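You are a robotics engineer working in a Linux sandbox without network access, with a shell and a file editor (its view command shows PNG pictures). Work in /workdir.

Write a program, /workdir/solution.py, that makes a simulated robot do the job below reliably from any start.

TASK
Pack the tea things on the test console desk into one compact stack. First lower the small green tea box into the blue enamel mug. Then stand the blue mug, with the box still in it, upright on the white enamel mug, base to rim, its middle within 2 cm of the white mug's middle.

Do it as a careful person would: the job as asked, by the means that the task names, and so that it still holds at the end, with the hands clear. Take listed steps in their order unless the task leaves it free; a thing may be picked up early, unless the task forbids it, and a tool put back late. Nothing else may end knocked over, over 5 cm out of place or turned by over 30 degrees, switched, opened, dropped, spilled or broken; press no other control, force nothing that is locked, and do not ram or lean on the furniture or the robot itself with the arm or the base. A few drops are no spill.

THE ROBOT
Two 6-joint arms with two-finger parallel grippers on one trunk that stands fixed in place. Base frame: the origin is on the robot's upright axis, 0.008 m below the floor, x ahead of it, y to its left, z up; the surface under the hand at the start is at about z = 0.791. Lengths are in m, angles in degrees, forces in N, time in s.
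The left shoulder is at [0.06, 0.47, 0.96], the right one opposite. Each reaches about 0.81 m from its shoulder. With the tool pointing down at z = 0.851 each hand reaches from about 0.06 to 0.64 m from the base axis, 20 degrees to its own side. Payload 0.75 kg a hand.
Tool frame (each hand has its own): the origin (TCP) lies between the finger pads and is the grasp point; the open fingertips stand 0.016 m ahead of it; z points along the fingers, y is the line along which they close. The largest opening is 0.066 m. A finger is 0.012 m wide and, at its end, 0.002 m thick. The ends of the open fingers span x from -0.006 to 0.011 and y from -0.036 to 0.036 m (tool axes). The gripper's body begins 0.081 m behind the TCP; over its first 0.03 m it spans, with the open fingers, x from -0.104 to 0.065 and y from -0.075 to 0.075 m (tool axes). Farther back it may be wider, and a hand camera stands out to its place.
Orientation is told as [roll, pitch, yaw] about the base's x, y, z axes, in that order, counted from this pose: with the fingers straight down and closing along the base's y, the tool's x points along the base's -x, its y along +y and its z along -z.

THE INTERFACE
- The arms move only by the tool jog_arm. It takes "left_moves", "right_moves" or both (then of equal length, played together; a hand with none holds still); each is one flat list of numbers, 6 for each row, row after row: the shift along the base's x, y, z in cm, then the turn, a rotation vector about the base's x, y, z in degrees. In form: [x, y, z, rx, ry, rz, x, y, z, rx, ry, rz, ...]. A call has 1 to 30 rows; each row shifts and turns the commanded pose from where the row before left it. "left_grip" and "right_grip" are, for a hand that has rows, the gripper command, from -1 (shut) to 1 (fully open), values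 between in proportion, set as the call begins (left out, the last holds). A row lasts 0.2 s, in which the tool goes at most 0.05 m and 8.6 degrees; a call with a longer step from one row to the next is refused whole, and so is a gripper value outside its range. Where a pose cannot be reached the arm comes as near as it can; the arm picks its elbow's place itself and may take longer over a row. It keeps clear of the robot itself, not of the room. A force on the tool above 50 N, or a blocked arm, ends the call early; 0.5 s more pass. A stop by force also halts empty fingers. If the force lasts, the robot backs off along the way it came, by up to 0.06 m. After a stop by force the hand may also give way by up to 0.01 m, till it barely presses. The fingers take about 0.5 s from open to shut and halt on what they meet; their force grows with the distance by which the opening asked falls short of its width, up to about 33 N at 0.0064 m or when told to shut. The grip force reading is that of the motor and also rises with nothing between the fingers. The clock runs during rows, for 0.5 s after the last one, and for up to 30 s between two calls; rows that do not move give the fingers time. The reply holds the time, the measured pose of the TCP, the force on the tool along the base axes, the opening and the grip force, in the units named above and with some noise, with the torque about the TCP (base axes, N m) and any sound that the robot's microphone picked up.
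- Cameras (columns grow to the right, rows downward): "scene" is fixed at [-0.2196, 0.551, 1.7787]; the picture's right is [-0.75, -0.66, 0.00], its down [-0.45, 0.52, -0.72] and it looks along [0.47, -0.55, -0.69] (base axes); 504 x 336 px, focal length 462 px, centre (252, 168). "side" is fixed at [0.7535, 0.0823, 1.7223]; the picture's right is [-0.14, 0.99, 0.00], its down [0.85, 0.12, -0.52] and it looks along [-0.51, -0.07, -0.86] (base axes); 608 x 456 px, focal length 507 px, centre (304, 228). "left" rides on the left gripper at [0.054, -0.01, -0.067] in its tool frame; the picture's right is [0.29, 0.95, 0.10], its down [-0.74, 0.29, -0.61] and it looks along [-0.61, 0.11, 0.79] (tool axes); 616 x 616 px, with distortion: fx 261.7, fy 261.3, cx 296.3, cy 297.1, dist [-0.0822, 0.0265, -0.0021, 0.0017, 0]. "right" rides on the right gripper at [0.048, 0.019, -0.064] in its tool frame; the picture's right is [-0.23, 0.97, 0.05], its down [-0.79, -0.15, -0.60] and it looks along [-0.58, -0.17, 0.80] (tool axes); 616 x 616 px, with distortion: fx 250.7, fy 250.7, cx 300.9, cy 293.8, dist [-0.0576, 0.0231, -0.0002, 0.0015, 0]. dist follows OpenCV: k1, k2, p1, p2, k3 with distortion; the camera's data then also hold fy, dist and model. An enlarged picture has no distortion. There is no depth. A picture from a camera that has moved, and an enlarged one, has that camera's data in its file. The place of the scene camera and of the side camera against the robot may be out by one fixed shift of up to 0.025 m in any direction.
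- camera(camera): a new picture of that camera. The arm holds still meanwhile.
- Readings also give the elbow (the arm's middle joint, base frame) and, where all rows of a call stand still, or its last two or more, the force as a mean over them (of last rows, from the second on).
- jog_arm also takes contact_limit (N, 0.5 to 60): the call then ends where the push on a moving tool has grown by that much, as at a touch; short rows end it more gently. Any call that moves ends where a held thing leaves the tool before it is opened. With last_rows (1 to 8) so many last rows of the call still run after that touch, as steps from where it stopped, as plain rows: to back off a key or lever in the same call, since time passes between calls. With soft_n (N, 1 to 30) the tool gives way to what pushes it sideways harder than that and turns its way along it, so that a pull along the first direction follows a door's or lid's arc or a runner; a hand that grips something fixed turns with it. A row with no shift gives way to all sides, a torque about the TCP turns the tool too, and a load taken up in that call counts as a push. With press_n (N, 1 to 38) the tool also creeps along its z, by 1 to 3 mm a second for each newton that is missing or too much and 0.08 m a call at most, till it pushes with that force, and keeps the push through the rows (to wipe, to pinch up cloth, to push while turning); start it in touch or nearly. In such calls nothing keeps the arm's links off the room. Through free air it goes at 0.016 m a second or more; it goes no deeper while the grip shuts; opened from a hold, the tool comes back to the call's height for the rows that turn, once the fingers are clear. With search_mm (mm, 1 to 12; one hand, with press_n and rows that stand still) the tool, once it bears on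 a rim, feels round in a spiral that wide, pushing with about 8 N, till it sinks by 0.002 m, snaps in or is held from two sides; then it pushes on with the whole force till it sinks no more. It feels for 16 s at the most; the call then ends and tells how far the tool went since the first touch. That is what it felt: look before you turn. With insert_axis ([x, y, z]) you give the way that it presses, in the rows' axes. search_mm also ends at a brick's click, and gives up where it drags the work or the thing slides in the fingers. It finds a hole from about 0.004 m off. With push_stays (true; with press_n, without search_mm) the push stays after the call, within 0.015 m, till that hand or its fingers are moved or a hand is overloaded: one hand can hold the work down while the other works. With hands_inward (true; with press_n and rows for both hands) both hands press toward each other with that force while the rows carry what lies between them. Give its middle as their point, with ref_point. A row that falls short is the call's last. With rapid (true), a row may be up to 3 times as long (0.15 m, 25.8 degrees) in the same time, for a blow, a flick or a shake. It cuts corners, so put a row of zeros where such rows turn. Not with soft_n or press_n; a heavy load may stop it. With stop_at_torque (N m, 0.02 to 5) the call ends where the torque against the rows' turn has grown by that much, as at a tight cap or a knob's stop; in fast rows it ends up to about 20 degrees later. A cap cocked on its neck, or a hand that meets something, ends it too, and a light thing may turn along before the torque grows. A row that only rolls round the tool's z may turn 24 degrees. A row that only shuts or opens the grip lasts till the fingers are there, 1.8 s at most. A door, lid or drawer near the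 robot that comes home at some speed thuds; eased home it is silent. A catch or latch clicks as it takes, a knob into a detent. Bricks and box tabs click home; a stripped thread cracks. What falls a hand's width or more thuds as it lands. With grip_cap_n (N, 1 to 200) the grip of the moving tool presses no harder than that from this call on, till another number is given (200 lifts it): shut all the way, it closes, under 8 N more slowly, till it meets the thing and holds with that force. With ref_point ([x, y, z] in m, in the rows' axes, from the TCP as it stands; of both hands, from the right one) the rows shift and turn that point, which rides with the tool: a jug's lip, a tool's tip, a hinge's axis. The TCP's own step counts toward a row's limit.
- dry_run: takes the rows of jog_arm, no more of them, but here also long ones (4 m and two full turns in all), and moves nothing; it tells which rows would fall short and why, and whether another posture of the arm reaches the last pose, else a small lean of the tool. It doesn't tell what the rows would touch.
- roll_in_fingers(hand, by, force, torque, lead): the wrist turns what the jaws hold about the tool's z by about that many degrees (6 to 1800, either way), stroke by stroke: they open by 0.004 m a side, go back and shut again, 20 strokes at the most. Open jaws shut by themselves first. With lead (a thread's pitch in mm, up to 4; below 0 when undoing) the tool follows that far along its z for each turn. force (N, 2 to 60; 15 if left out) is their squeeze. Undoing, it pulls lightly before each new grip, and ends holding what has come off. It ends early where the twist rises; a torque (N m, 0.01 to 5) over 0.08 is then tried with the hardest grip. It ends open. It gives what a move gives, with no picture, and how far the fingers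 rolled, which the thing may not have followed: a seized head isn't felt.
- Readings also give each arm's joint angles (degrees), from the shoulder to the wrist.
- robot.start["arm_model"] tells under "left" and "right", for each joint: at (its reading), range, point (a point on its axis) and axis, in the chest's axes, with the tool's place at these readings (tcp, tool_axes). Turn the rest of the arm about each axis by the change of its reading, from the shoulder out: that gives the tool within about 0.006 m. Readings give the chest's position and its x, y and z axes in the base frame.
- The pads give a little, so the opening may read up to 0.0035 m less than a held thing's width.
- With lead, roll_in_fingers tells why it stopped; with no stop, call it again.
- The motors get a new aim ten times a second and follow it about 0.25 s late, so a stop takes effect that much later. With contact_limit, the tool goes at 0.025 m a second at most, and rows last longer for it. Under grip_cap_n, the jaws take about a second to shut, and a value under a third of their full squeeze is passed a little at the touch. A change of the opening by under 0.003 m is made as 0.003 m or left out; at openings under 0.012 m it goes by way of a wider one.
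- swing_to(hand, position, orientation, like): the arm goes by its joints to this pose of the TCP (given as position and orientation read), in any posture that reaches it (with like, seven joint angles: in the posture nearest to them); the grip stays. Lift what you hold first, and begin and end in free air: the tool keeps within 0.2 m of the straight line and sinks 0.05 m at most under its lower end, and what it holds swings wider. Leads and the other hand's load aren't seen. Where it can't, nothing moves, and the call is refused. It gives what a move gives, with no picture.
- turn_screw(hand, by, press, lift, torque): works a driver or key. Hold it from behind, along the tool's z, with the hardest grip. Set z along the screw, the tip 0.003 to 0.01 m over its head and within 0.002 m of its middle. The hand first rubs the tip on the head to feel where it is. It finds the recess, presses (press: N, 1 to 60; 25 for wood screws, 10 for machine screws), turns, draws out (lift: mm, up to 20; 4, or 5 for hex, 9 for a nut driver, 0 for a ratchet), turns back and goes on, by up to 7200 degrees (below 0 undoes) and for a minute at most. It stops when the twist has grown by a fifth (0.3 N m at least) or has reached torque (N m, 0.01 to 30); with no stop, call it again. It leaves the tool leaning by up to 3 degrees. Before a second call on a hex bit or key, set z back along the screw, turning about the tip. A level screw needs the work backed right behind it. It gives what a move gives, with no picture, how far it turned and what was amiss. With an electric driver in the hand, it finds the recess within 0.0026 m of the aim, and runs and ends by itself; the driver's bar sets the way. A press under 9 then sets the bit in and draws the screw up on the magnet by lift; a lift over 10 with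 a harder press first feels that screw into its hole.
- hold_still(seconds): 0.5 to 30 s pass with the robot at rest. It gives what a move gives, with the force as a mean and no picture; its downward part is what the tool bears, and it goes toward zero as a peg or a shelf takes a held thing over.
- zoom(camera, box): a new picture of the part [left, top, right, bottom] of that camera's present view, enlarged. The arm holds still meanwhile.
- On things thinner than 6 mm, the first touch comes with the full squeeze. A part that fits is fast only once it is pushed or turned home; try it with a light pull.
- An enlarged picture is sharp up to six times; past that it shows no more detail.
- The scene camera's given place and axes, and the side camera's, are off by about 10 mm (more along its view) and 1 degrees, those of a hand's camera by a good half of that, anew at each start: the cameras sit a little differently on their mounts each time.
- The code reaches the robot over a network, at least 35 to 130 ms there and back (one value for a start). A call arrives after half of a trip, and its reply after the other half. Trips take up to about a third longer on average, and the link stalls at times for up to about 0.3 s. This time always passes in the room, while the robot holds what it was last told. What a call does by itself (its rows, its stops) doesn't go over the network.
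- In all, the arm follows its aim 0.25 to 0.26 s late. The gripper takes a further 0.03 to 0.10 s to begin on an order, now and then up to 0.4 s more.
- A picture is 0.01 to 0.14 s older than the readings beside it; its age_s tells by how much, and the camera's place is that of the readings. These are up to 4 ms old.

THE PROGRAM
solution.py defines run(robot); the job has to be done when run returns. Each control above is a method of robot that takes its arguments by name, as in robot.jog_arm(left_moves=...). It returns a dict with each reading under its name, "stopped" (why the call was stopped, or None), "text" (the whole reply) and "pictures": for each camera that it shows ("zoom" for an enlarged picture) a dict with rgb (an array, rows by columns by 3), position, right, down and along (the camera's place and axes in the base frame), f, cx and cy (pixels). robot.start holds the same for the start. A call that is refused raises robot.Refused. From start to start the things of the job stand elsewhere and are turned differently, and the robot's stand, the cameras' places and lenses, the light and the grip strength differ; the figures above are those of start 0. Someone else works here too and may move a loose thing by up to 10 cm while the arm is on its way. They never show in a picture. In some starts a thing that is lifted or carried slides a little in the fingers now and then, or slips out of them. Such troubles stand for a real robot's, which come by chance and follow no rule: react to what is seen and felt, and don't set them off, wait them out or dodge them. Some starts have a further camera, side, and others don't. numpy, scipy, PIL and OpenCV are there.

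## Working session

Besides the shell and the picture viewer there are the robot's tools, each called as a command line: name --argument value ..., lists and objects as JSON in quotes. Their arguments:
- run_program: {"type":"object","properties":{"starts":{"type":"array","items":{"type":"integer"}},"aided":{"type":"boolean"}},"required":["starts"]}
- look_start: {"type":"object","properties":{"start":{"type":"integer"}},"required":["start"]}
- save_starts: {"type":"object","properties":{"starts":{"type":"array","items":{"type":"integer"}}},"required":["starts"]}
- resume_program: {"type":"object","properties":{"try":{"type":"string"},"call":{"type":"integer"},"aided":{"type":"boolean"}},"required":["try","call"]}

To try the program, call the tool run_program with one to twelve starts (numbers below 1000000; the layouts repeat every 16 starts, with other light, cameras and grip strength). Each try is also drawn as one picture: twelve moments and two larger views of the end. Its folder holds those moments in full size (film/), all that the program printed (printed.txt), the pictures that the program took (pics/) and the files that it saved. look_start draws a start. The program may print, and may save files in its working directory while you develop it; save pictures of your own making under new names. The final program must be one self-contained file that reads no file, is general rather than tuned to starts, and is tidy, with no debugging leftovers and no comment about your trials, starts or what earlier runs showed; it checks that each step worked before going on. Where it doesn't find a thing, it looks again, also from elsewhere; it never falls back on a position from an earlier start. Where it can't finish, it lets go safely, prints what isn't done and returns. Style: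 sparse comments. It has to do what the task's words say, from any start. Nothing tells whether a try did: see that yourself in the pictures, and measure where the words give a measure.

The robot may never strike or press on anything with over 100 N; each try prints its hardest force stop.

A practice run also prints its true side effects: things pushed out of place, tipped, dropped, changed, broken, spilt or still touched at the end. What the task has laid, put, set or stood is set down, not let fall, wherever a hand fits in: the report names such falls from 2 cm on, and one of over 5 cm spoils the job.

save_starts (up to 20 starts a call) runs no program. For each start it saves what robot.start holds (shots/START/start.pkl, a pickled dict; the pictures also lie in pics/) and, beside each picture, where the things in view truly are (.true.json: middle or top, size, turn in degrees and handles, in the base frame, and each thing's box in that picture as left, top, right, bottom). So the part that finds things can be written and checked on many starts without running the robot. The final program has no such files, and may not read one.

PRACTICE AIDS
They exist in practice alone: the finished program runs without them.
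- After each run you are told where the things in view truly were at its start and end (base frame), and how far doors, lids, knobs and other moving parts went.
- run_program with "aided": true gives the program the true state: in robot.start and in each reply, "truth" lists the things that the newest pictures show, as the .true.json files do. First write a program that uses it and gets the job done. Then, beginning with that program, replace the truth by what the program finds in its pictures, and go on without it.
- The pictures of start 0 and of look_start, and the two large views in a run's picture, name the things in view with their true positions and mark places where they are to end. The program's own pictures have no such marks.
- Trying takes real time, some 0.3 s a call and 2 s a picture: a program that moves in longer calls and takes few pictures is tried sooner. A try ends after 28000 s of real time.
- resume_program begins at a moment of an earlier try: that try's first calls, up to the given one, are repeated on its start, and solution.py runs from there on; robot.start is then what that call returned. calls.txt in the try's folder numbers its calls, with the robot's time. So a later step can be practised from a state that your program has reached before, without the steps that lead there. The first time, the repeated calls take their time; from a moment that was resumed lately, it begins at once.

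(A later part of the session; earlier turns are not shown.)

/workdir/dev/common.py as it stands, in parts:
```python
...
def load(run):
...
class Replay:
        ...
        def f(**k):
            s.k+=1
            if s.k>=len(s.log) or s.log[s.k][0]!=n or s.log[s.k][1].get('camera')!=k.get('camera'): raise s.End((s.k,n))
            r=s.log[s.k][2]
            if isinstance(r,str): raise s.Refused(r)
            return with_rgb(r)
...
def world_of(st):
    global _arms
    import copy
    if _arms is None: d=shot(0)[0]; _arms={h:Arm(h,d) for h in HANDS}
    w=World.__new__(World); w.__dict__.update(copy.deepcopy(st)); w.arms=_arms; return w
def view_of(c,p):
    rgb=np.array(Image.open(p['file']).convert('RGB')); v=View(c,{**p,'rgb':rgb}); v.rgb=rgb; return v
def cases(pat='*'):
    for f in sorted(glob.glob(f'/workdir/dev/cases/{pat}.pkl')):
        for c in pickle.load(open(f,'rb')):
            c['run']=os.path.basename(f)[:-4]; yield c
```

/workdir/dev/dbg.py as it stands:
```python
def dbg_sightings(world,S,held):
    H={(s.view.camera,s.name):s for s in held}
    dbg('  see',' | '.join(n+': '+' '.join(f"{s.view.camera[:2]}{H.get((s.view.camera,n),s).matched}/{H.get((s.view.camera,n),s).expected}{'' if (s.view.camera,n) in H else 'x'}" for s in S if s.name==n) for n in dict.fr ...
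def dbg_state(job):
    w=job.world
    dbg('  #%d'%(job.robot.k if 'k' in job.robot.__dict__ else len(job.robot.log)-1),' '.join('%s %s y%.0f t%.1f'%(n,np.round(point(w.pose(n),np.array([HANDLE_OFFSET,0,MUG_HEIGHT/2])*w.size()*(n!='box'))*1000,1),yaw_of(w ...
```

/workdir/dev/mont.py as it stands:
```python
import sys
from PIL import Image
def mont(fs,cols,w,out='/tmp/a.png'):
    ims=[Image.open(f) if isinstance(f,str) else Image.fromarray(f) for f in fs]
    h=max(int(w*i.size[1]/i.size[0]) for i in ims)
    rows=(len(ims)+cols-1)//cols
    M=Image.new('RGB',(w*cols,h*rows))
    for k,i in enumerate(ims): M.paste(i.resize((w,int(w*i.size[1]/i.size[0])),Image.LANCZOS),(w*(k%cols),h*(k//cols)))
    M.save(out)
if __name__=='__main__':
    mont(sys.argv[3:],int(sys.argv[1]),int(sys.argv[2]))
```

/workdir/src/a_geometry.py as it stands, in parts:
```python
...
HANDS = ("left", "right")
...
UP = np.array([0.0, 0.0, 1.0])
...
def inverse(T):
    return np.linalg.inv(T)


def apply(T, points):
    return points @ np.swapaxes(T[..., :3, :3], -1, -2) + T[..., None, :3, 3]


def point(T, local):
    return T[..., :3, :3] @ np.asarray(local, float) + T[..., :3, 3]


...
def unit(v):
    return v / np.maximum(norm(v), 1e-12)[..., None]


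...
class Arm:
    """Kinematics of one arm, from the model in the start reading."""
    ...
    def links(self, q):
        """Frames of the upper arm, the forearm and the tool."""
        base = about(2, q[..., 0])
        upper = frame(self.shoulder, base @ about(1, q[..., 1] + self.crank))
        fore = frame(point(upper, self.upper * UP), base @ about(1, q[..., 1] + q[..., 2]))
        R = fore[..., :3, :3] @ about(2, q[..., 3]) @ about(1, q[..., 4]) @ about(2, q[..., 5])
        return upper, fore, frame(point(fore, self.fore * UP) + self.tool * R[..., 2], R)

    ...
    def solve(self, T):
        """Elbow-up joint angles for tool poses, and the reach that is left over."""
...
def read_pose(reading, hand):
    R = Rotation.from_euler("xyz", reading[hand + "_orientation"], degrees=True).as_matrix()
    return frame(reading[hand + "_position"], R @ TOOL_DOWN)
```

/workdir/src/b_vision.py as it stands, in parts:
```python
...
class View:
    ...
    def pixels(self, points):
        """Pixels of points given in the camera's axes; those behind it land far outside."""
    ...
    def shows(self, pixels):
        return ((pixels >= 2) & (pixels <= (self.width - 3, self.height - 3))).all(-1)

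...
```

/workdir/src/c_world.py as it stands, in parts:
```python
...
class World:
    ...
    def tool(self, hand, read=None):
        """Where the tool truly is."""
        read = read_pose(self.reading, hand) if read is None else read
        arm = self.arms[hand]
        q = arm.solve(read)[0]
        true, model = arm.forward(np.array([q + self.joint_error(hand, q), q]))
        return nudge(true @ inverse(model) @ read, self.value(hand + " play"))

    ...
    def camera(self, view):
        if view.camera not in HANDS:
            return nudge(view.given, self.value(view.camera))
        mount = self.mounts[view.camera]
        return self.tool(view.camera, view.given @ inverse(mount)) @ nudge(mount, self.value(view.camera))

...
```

```bash
cd /workdir && cat > dev/calls.py <<'EOF'
exec(open('/workdir/dev/common.py').read())
log=load(sys.argv[1]); a,b=int(sys.argv[2]),int(sys.argv[3]); h=sys.argv[4]
for k in range(a,min(b+1,len(log))):
    n,A,r=log[k]
    if isinstance(r,str): print(k,r); continue
    if n in('zoom','camera'): continue
    print(k,n,len(A.get(h+'_moves',[]))//6,np.array(r[h+'_position'])*1000,r[h+'_contact_force'],r[h+'_gripper_width'],r[h+'_grip_force'],np.delete(r[h+'_joint angles'],2),r['text'].split('\n')[0][:160] if 'all rows' not in r['text'][:30] else '')
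if len(sys.argv)>5: print(log[int(sys.argv[5])][2]['text'])
EOF
python3 dev/calls.py 007_start1 105 122 right 122;  python3 dev/calls.py 007_start0 44 58 left; ls runs/007_start1/film; python3 dev/replay.py 007_start1 118,119,120
```

```text
107 jog_arm 4 [351.4 122.3 886.8] [-15.2, -25.4, -0.7] 0.0174 0.0 [ 59.1  52.   45.7  18.8  56.6 147. ] time: 115.9
108 jog_arm 3 [353.4 121.1 879.3] [0.7, 1.3, 4.4] 0.0174 0.0 [ 59.1  52.7  45.5  18.1  56.6 147.6] time: 117.1
109 jog_arm 3 [352.4 119.7 877.9] [17.5, 28.7, 0.8] 0.0174 0.0 [ 59.1  52.4  46.4  18.2  56.2 147.5] time: 118.4
110 jog_arm 3 [351.1 120.1 880. ] [-7.7, -13.8, 1.7] 0.0174 0.1 [ 59.1  52.4  45.9  18.5  56.9 147.1] time: 119.6
111 jog_arm 3 [351.5 119.8 878.3] [0.3, 1.6, 4.6] 0.0174 0.2 [ 59.1  52.4  46.2  18.4  56.6 147.5] time: 120.9
116 jog_arm 3 [351.3 119.9 878. ] [14.4, 23.9, 0.4] 0.0174 0.8 [ 59.1  52.3  46.5  18.6  56.3 147.3] time: 123.1
117 jog_arm 3 [350.8 118.4 877.9] [16.5, 28.1, 1.1] 0.0174 0.6 [ 59.1  51.7  47.7  18.7  55.6 147.3] time: 124.3
118 jog_arm 3 [350.4 118.2 877.9] [-14.6, -20.8, 0.8] 0.0174 0.1 [ 59.   51.6  47.8  19.   55.5 147. ] time: 125.6
119 jog_arm 3 [350.5 118.3 877.8] [-14.0, -22.8, 1.5] 0.0174 0.1 [ 59.   51.7  47.8  19.   55.6 147. ] time: 126.8
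120 jog_arm 3 [351.1 119.3 876.5] [-16.4, -24.8, 1.1] 0.0174 0.1 [ 59.   52.1  47.2  19.   55.8 147. ] time: 128.1
121 jog_arm 7 [352.8 119.  878.4] [-3.8, -7.7, 5.2] 0.0059 33.1 [ 58.9  52.2  46.5  18.7  56.3 146.8] time: 130.3
122 jog_arm 7 [348.8 103.7 882.6] [-7.7, -10.2, -2.6] 0.0053 32.8 [ 58.6  50.5  48.   17.8  60.2 148.1] time: 132.3
time: 132.3
left_position: [0.2204, 0.308, 1.0771]
left_orientation: [2.2, -33.3, -47.6]
left_contact_force: [0.7, 1.8, -0.7]
left_mean force: [4.24, -8.18, 4.95]
left_ft_torque: [-0.1, 0.04, -0.03]
left_gripper_width: 0.066
left_grip_force: 0.1
left_joint angles: [46.8, -47.1, 0.0, 130.2, -2.0, 63.7, 0.2]
left_elbow: [-0.063, 0.6011, 1.2081]
right_position: [0.3488, 0.1037, 0.8826]
right_orientation: [-5.0, 26.6, -96.8]
right_contact_force: [-7.7, -10.2, -2.6]
right_mean force: [24.17, 40.94, -8.21]
right_ft_torque: [0.2, -0.32, -0.05]
right_gripper_width: 0.0053
right_grip_force: 32.8
right_joint angles: [58.6, 50.5, 0.0, 48.0, 17.8, 60.2, 148.1]
right_elbow: [0.2012, -0.24, 1.105]
right joints allow a turn about the tool's z of: [20.0, -320.0]
chest position: [0.0, -0.0, 0.9599]
chest axes: [[1.0, 0.0, 0.0], [0.0, 1.0, 0.0], [0.0, 0.0, 1.0]]
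stops so far: 1, the hardest at 50 N
stopped in row 7 (right hand): the force on the tool passed its limit at 50 N (the readings are from after the stop); the commanded pose is now the measured one
47 jog_arm 3 [566.3  55.8 870.2] [4.8, -2.5, -6.3] 0.0589 0.1 [ 35.1  56.4  38.5  15.5  64.5 -83.7] time: 41.0
48 jog_arm 3 [566.7  56.4 868.8] [27.6, -18.0, -2.6] 0.0589 0.0 [ 35.1  56.1  39.4  15.3  63.6 -83.8] time: 42.2
49 jog_arm 3 [564.4  57.  868.2] [-22.8, 16.5, -2.5] 0.0589 0.0 [ 35.1  56.   39.6  15.5  64.3 -83.9] time: 43.4
50 jog_arm 3 [566.3  56.2 872.1] [-23.9, 17.3, -1.1] 0.0589 0.0 [ 35.1  56.   39.   15.4  64.3 -83.9] time: 44.5
51 jog_arm 3 [566.7  55.9 871.7] [9.1, -5.9, 5.2] 0.0589 0.0 [ 35.1  56.1  39.   15.4  64.1 -83.9] time: 45.7
52 jog_arm 7 [566.8  56.4 869.2] [12.7, -8.5, 5.4] 0.0421 8.8 [ 35.1  56.1  39.3  15.4  63.8 -83.9] time: 48.9
53 jog_arm 7 [563.   65.8 902.3] [-2.7, 1.1, -9.7] 0.0378 7.9 [ 34.5  53.1  38.5  15.   68.6 -83.3] time: 50.9
58 jog_arm 26 [519.   70.2 995.7] [-19.6, 14.5, -8.3] 0.0055 0.1 [ 37.1  38.8  47.5  12.7  72.  -74.9] time: 54.3
00_0s.png
01_14s.png
02_22s.png
03_34s.png
04_46s.png
05_63s.png
06_71s.png
07_84s.png
08_97s.png
09_111s.png
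10_124s.png
11_132s.png
Setback: stopped in row 7 (right hand): the force on the tool passed its limit at 50 N (the readings are from after the stop); the commanded pose is now the measured oneTraceback (most recent call last):
  File "/workdir/src/f_task.py", line 186, in work
    self.pick(hand, name, grasp)
    ~~~~~~~~~^^^^^^^^^^^^^^^^^^^
  File "/workdir/src/f_task.py", line 128, in pick
    self.line(hand, backed_off(world.tool(hand), 0.04), 0.01)
    ~~~~~~~~~^^^^^^^^^^^^^^^^^^^^^^^^^^^^^^^^^^^^^^^^^^^^^^^^
  File "/workdir/src/d_motion.py", line 74, in line
    self.follow(hand, self.joints_for(hand, [nudge(start, way * (k + 1) / count) for k in range(count)]))
    ~~~~~~~~~~~^^^^^^^^^^^^^^^^^^^^^^^^^^^^^^^^^^^^^^^^^^^^^^^^^^^^^^^^^^^^^^^^^^^^^^^^^^^^^^^^^^^^^^^^^^
  File "/workdir/src/d_motion.py", line 53, in follow
    self.jog(hand, self.world.arms[hand].forward(np.r_[aims, aims[-1:], aims[-1:]]))
    ~~~~~~~~^^^^^^^^^^^^^^^^^^^^^^^^^^^^^^^^^^^^^^^^^^^^^^^^^^^^^^^^^^^^^^^^^^^^^^^^
  File "/workdir/src/d_motion.py", line 43, in jog
    raise Setback(reply["stopped"])
Setback: stopped in row 7 (right hand): the force on the tool passed its limit at 50 N (the readings are from after the stop); the commanded pose is now the measured one

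During handling of the above exception, another exception occurred:

Traceback (most recent call last):
  File "/workdir/dev/replay.py", line 27, in <module>
    try: run(R)
         ~~~^^^
  File "/workdir/src/f_task.py", line 195, in run
    Job(robot).work()
    ~~~~~~~~~~~~~~~^^
  File "/workdir/src/f_task.py", line 191, in work
    self.recover()
    ~~~~~~~~~~~~^^
  File "/workdir/src/f_task.py", line 165, in recover
    raise RuntimeError("holding")
RuntimeError: holding
```

View /workdir/runs/007_start1/film.png

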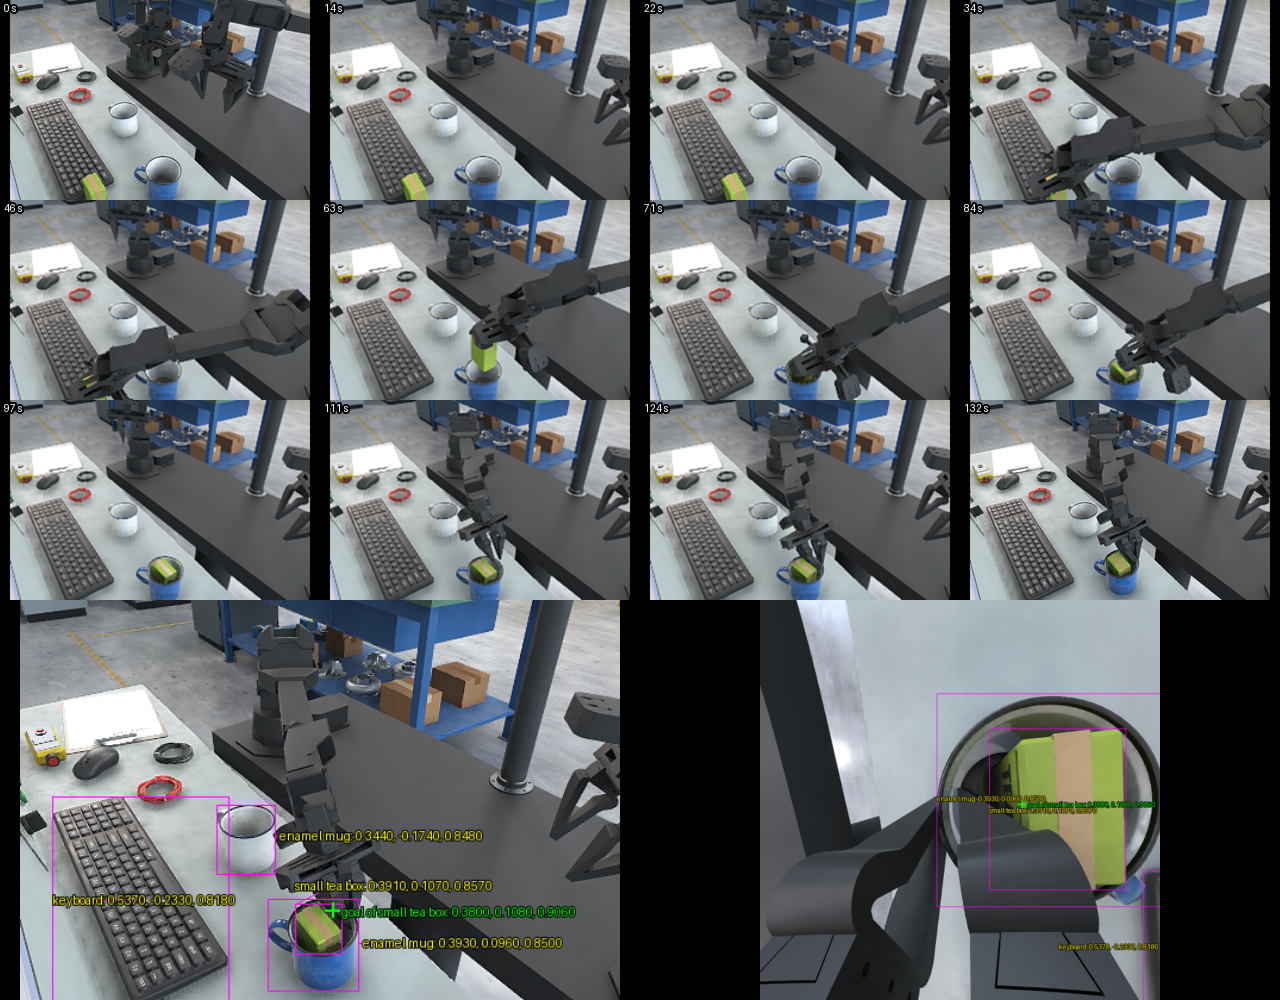

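```bash
cd /workdir && cat > dev/force.py <<'EOF'
exec(open('/workdir/dev/common.py').read())
for path in sorted(sum((glob.glob('/workdir/runs/'+a) for a in sys.argv[1:]),[])):
    log=pickle.load(open(path+'/log.pkl','rb'))
    for h in HANDS:
        arm=Arm(h,log[0][2]); D=[]
        for k,(n,A,r) in enumerate(log):
            if n!='jog_arm' or isinstance(r,str) or h+'_moves' not in A: continue
            T=read_pose(r,h); q,sp=arm.solve(T); up,fo,_=arm.links(q)
            hh=np.sqrt(.303**2-((.606-sp)/2)**2); rad=unit(point(T,-arm.tool*UP)-arm.shoulder)
            F=np.array(r[h+'_contact_force']); M=np.array(r[h+'_ft_torque']); Fm=np.array(r.get(h+'_mean force',F)); ax=up[:3,1]
            D.append((sp*1000,F@rad,Fm@rad,F@rad*hh,Fm@rad*hh,(np.cross(T[:3,3]-arm.shoulder,F)+M)@ax,(np.cross(T[:3,3]-fo[:3,3],F)+M)@ax,(np.cross(T[:3,2]*arm.tool,F)+M)@ax))
        D=np.array(D); S=D[D[:,0]<120]
        if len(S): print(path[-9:],h[0],'minspare %.0f'%D[:,0].min(),'F',D[:,1:3].min().round(),D[:,1:3].max().round(),'Fh',np.array([S[:,3].min(),S[:,3].max(),S[:,4].min(),S[:,4].max()]),'tau',S[:,5:].min(0),S[:,5:].max(0),'first',D[:2,5:7].ravel())
EOF
python3 dev/force.py '006*' '007*'
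```

```text
06_start2 l minspare 69 F -25.0 20.0 Fh [-3.57  3.58 -3.57  3.41] tau [-3.18 -5.4  -3.32] [5.24 7.01 4.26] first [ 3.1   2.39 -0.84 -4.64]
06_start2 r minspare 50 F -24.0 25.0 Fh [-3.18  3.61 -3.05  3.47] tau [-3.58 -6.54 -4.56] [6.46 6.49 4.  ] first [ 1.78  5.79 -0.96 -4.38]
06_start6 l minspare 73 F -21.0 15.0 Fh [-3.07 -3.07 -3.02 -3.02] tau [1.43 5.4  3.21] [1.43 5.4  3.21] first [ 1.43  5.4  -0.61 -4.57]
06_start6 r minspare 31 F -23.0 27.0 Fh [-2.57  3.09 -2.41  3.03] tau [-3.1  -6.43 -5.07] [3.47 6.51 5.07] first [ 2.04  4.84 -0.14 -3.35]
07_start0 l minspare 16 F -31.0 40.0 Fh [-3.26  3.01 -3.2   2.86] tau [-4.56 -7.85 -6.97] [6.09 7.11 5.67] first [ 1.94  5.84 -0.48 -4.43]
07_start0 r minspare 112 F -18.0 12.0 Fh [-3.14 -3.14 -3.05 -3.05] tau [1.4  5.09 2.49] [1.4  5.09 2.49] first [ 1.4   5.09 -0.6  -4.45]
07_start1 l minspare 36 F -31.0 34.0 Fh [-3.32  3.64 -3.18  3.38] tau [-4.59 -6.93 -5.45] [5.73 7.47 5.27] first [ 1.61  5.79 -0.49 -4.35]
07_start1 r minspare 13 F -33.0 45.0 Fh [-2.99  3.07 -2.99  4.32] tau [-3.29 -7.46 -5.69] [5.01 6.96 5.52] first [ 3.44  6.44 -0.53 -3.96]
7_start10 l minspare 91 F -14.0 20.0 Fh [-1.96  3.27 -2.23  3.21] tau [-2.6  -5.18 -3.79] [4.17 3.38 2.68] first [ 2.07  3.2  -0.38 -3.81]
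7_start10 r minspare 42 F -25.0 19.0 Fh [-2.94  2.61 -2.9   2.66] tau [-3.49 -5.41 -3.78] [5.19 6.7  4.38] first [ 1.84  5.12 -0.35 -3.68]
7_start13 l minspare 27 F -25.0 24.0 Fh [-2.81  2.95 -2.68  2.79] tau [-8.07 -6.85 -4.7 ] [4.37 6.15 4.97] first [ 1.81  5.19 -0.63 -3.6 ]
7_start13 r minspare 55 F -19.0 19.0 Fh [-3.02  2.48 -2.84  1.81] tau [-3.47 -4.   -3.33] [5.72 5.16 3.09] first [ 1.23  5.16 -0.19 -3.68]
07_start3 l minspare 43 F -28.0 30.0 Fh [-3.22  3.61 -3.23  3.23] tau [-3.19 -6.9  -5.64] [4.7  7.19 5.13] first [ 1.69  5.41 -0.57 -4.57]
07_start3 r minspare 53 F -25.0 21.0 Fh [-3.12  3.5  -3.06  3.5 ] tau [-3.44 -5.47 -4.11] [3.87 6.68 4.62] first [ 1.3   4.99 -0.6  -4.44]
07_start5 l minspare 53 F -24.0 11.0 Fh [-3.01 -3.01 -2.94 -2.94] tau [2.02 5.88 3.72] [2.02 5.88 3.72] first [ 2.02  5.88 -0.67 -4.26]
07_start5 r minspare 23 F -24.0 33.0 Fh [-2.99  3.3  -2.77  3.32] tau [-3.59 -6.13 -5.44] [6.16 6.23 4.24] first [ 0.83  3.88 -0.33 -3.69]
07_start7 l minspare 66 F -22.0 15.0 Fh [-3.03 -3.03 -2.95 -2.95] tau [1.37 5.14 2.82] [1.37 5.14 2.82] first [ 1.37  5.14 -0.65 -3.83]
07_start7 r minspare 19 F -33.0 35.0 Fh [-3.7   3.41 -3.71  3.28] tau [-4.14 -7.41 -5.87] [7.43 7.92 5.87] first [ 3.26  6.65 -0.56 -4.03]
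07_start8 r minspare 13 F -34.0 10.0 Fh [-2.1  -2.1  -1.98 -1.98] tau [3.94 6.97 5.79] [3.94 6.97 5.79] first [ 3.94  6.97 -0.38 -2.93]
```

```bash
cd /workdir && (python3 dev/harvest.py '007_start[0135]' & python3 dev/harvest.py '007_start7' '007_start8' '007_start1[03]'; wait) | grep -v Setback && cat > dev/carve.py <<'EOF'
exec(open('/workdir/dev/common.py').read())
ax=[np.arange(-.135,.1,.003),np.arange(-.09,.091,.003),np.arange(-.27,.03,.003)]
V=np.stack(np.meshgrid(*ax,indexing='ij'),-1); sh=V.shape[:3]; V=V.reshape(-1,3)
br=np.zeros(len(V)); se=np.zeros(len(V))
for c in cases():
    if c['k']<24: continue
    w=world_of(c['after'])
    for x in c['views']:
        v=None
        for h in HANDS:
            if x[0]==h or w.tool(h)[2,3]>1.04: continue
            v=v or view_of(*x)
            px=v.pixels(apply(inverse(w.camera(v))@w.tool(h),V)); m=v.shows(px)
            if m.sum()==0: continue
            se+=m; p=np.rint(px[m]).astype(int); a=v.rgb[p[:,1],p[:,0]].astype(float)
            br[m]+=(a.mean(1)>135)|(np.ptp(a,axis=1)>50)
np.savez('/tmp/carve.npz',br=br.reshape(sh),se=se.reshape(sh))
EOF
time python3 dev/carve.py; cat > /tmp/t.py <<'EOF'
exec(open('/workdir/dev/common.py').read())
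ax=[np.arange(-.135,.1,.003),np.arange(-.09,.091,.003),np.arange(-.27,.03,.003)]
d=np.load('/tmp/carve.npz'); f=(d['br']+0.05)/np.maximum(d['se'],.1)
def show(a,u,v,t):
    im=cv2.resize(np.clip(a/.25*255,0,255).astype(np.uint8).T,None,fx=6,fy=6,interpolation=cv2.INTER_NEAREST); im=np.dstack([im]*3)
    for k in range(-260,100,20):
        i=int((k/1000-u[0])/.003*6+3); j=int((k/1000-v[0])/.003*6+3)
        if 0<=i<im.shape[1]: im[::3,i]=(255,0,0); cv2.putText(im,str(k),(i-10,10),0,.35,(0,0,255))
        if 0<=j<im.shape[0]: im[j,::3]=(255,0,0); cv2.putText(im,str(k),(0,j),0,.35,(0,0,255))
    cv2.putText(im,t,(40,30),0,.6,(0,120,0),2); o=np.full((600,480,3),255,np.uint8); o[:im.shape[0],:im.shape[1]]=im; return o
ims=[show(f.min(1),ax[0],ax[2],'xz'),show(f.min(0),ax[1],ax[2],'yz')]
for lo,hi in ((-.06,-.04),(-.078,-.062),(-.095,-.081),(-.115,-.1),(-.14,-.12),(-.18,-.15)):
    ims.append(show(f[:,:,(ax[2]>=lo)&(ax[2]<=hi)].min(2),ax[0],ax[1],f'{lo} {hi}'))
mont(ims,4,480)
EOF
python3 /tmp/t.py
```

```text
007_start0 end RuntimeError('holding')
007_start0 8 58 58
007_start1 end RuntimeError('holding')
007_start1 16 122 122
Done.
007_start3 22 149 149
Done.
007_start5 22 149 149
Done.
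007_start10 22 151 151
Done.
007_start13 22 147 147
Done.
007_start7 28 198 198
007_start8 end RuntimeError('no plan')
007_start8 4 22 22
real	0m18.317s
user	0m35.662s
sys	0m0.612s
Traceback (most recent call last):
  File "/tmp/t.py", line 11, in <module>
    ims=[show(f.min(1),ax[0],ax[2],'xz'),show(f.min(0),ax[1],ax[2],'yz')]
         ~~~~^^^^^^^^^^^^^^^^^^^^^^^^^^^
  File "/tmp/t.py", line 10, in show
    cv2.putText(im,t,(40,30),0,.6,(0,120,0),2); o=np.full((600,480,3),255,np.uint8); o[:im.shape[0],:im.shape[1]]=im; return o
                                                                                     ~^^^^^^^^^^^^^^^^^^^^^^^^^^^
ValueError: could not broadcast input array from shape (606,474,3) into shape (600,474,3)
```

View /tmp/a.png

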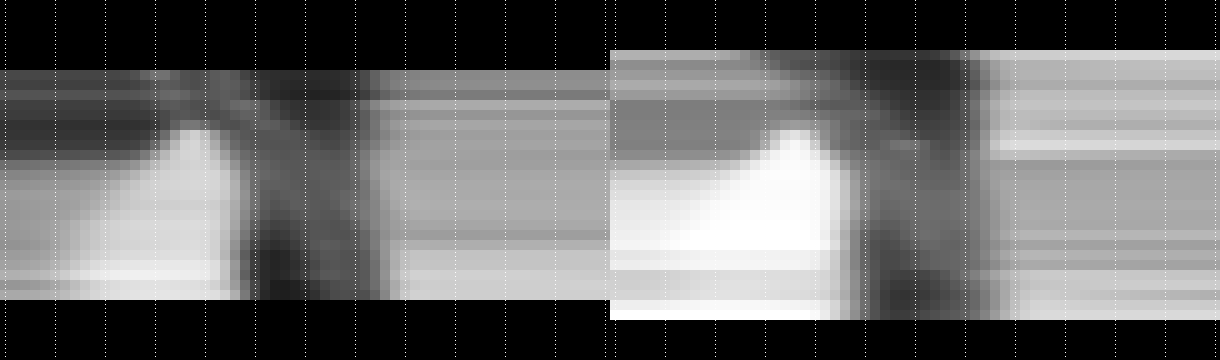

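```bash
cd /workdir && sed -i 's/np.full((600,480,3)/np.full((610,480,3)/' /tmp/t.py && python3 /tmp/t.py && ls -la /tmp/a.png
```

```text
-rw-r--r-- 1 agent agent 149418 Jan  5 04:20 /tmp/a.png
```

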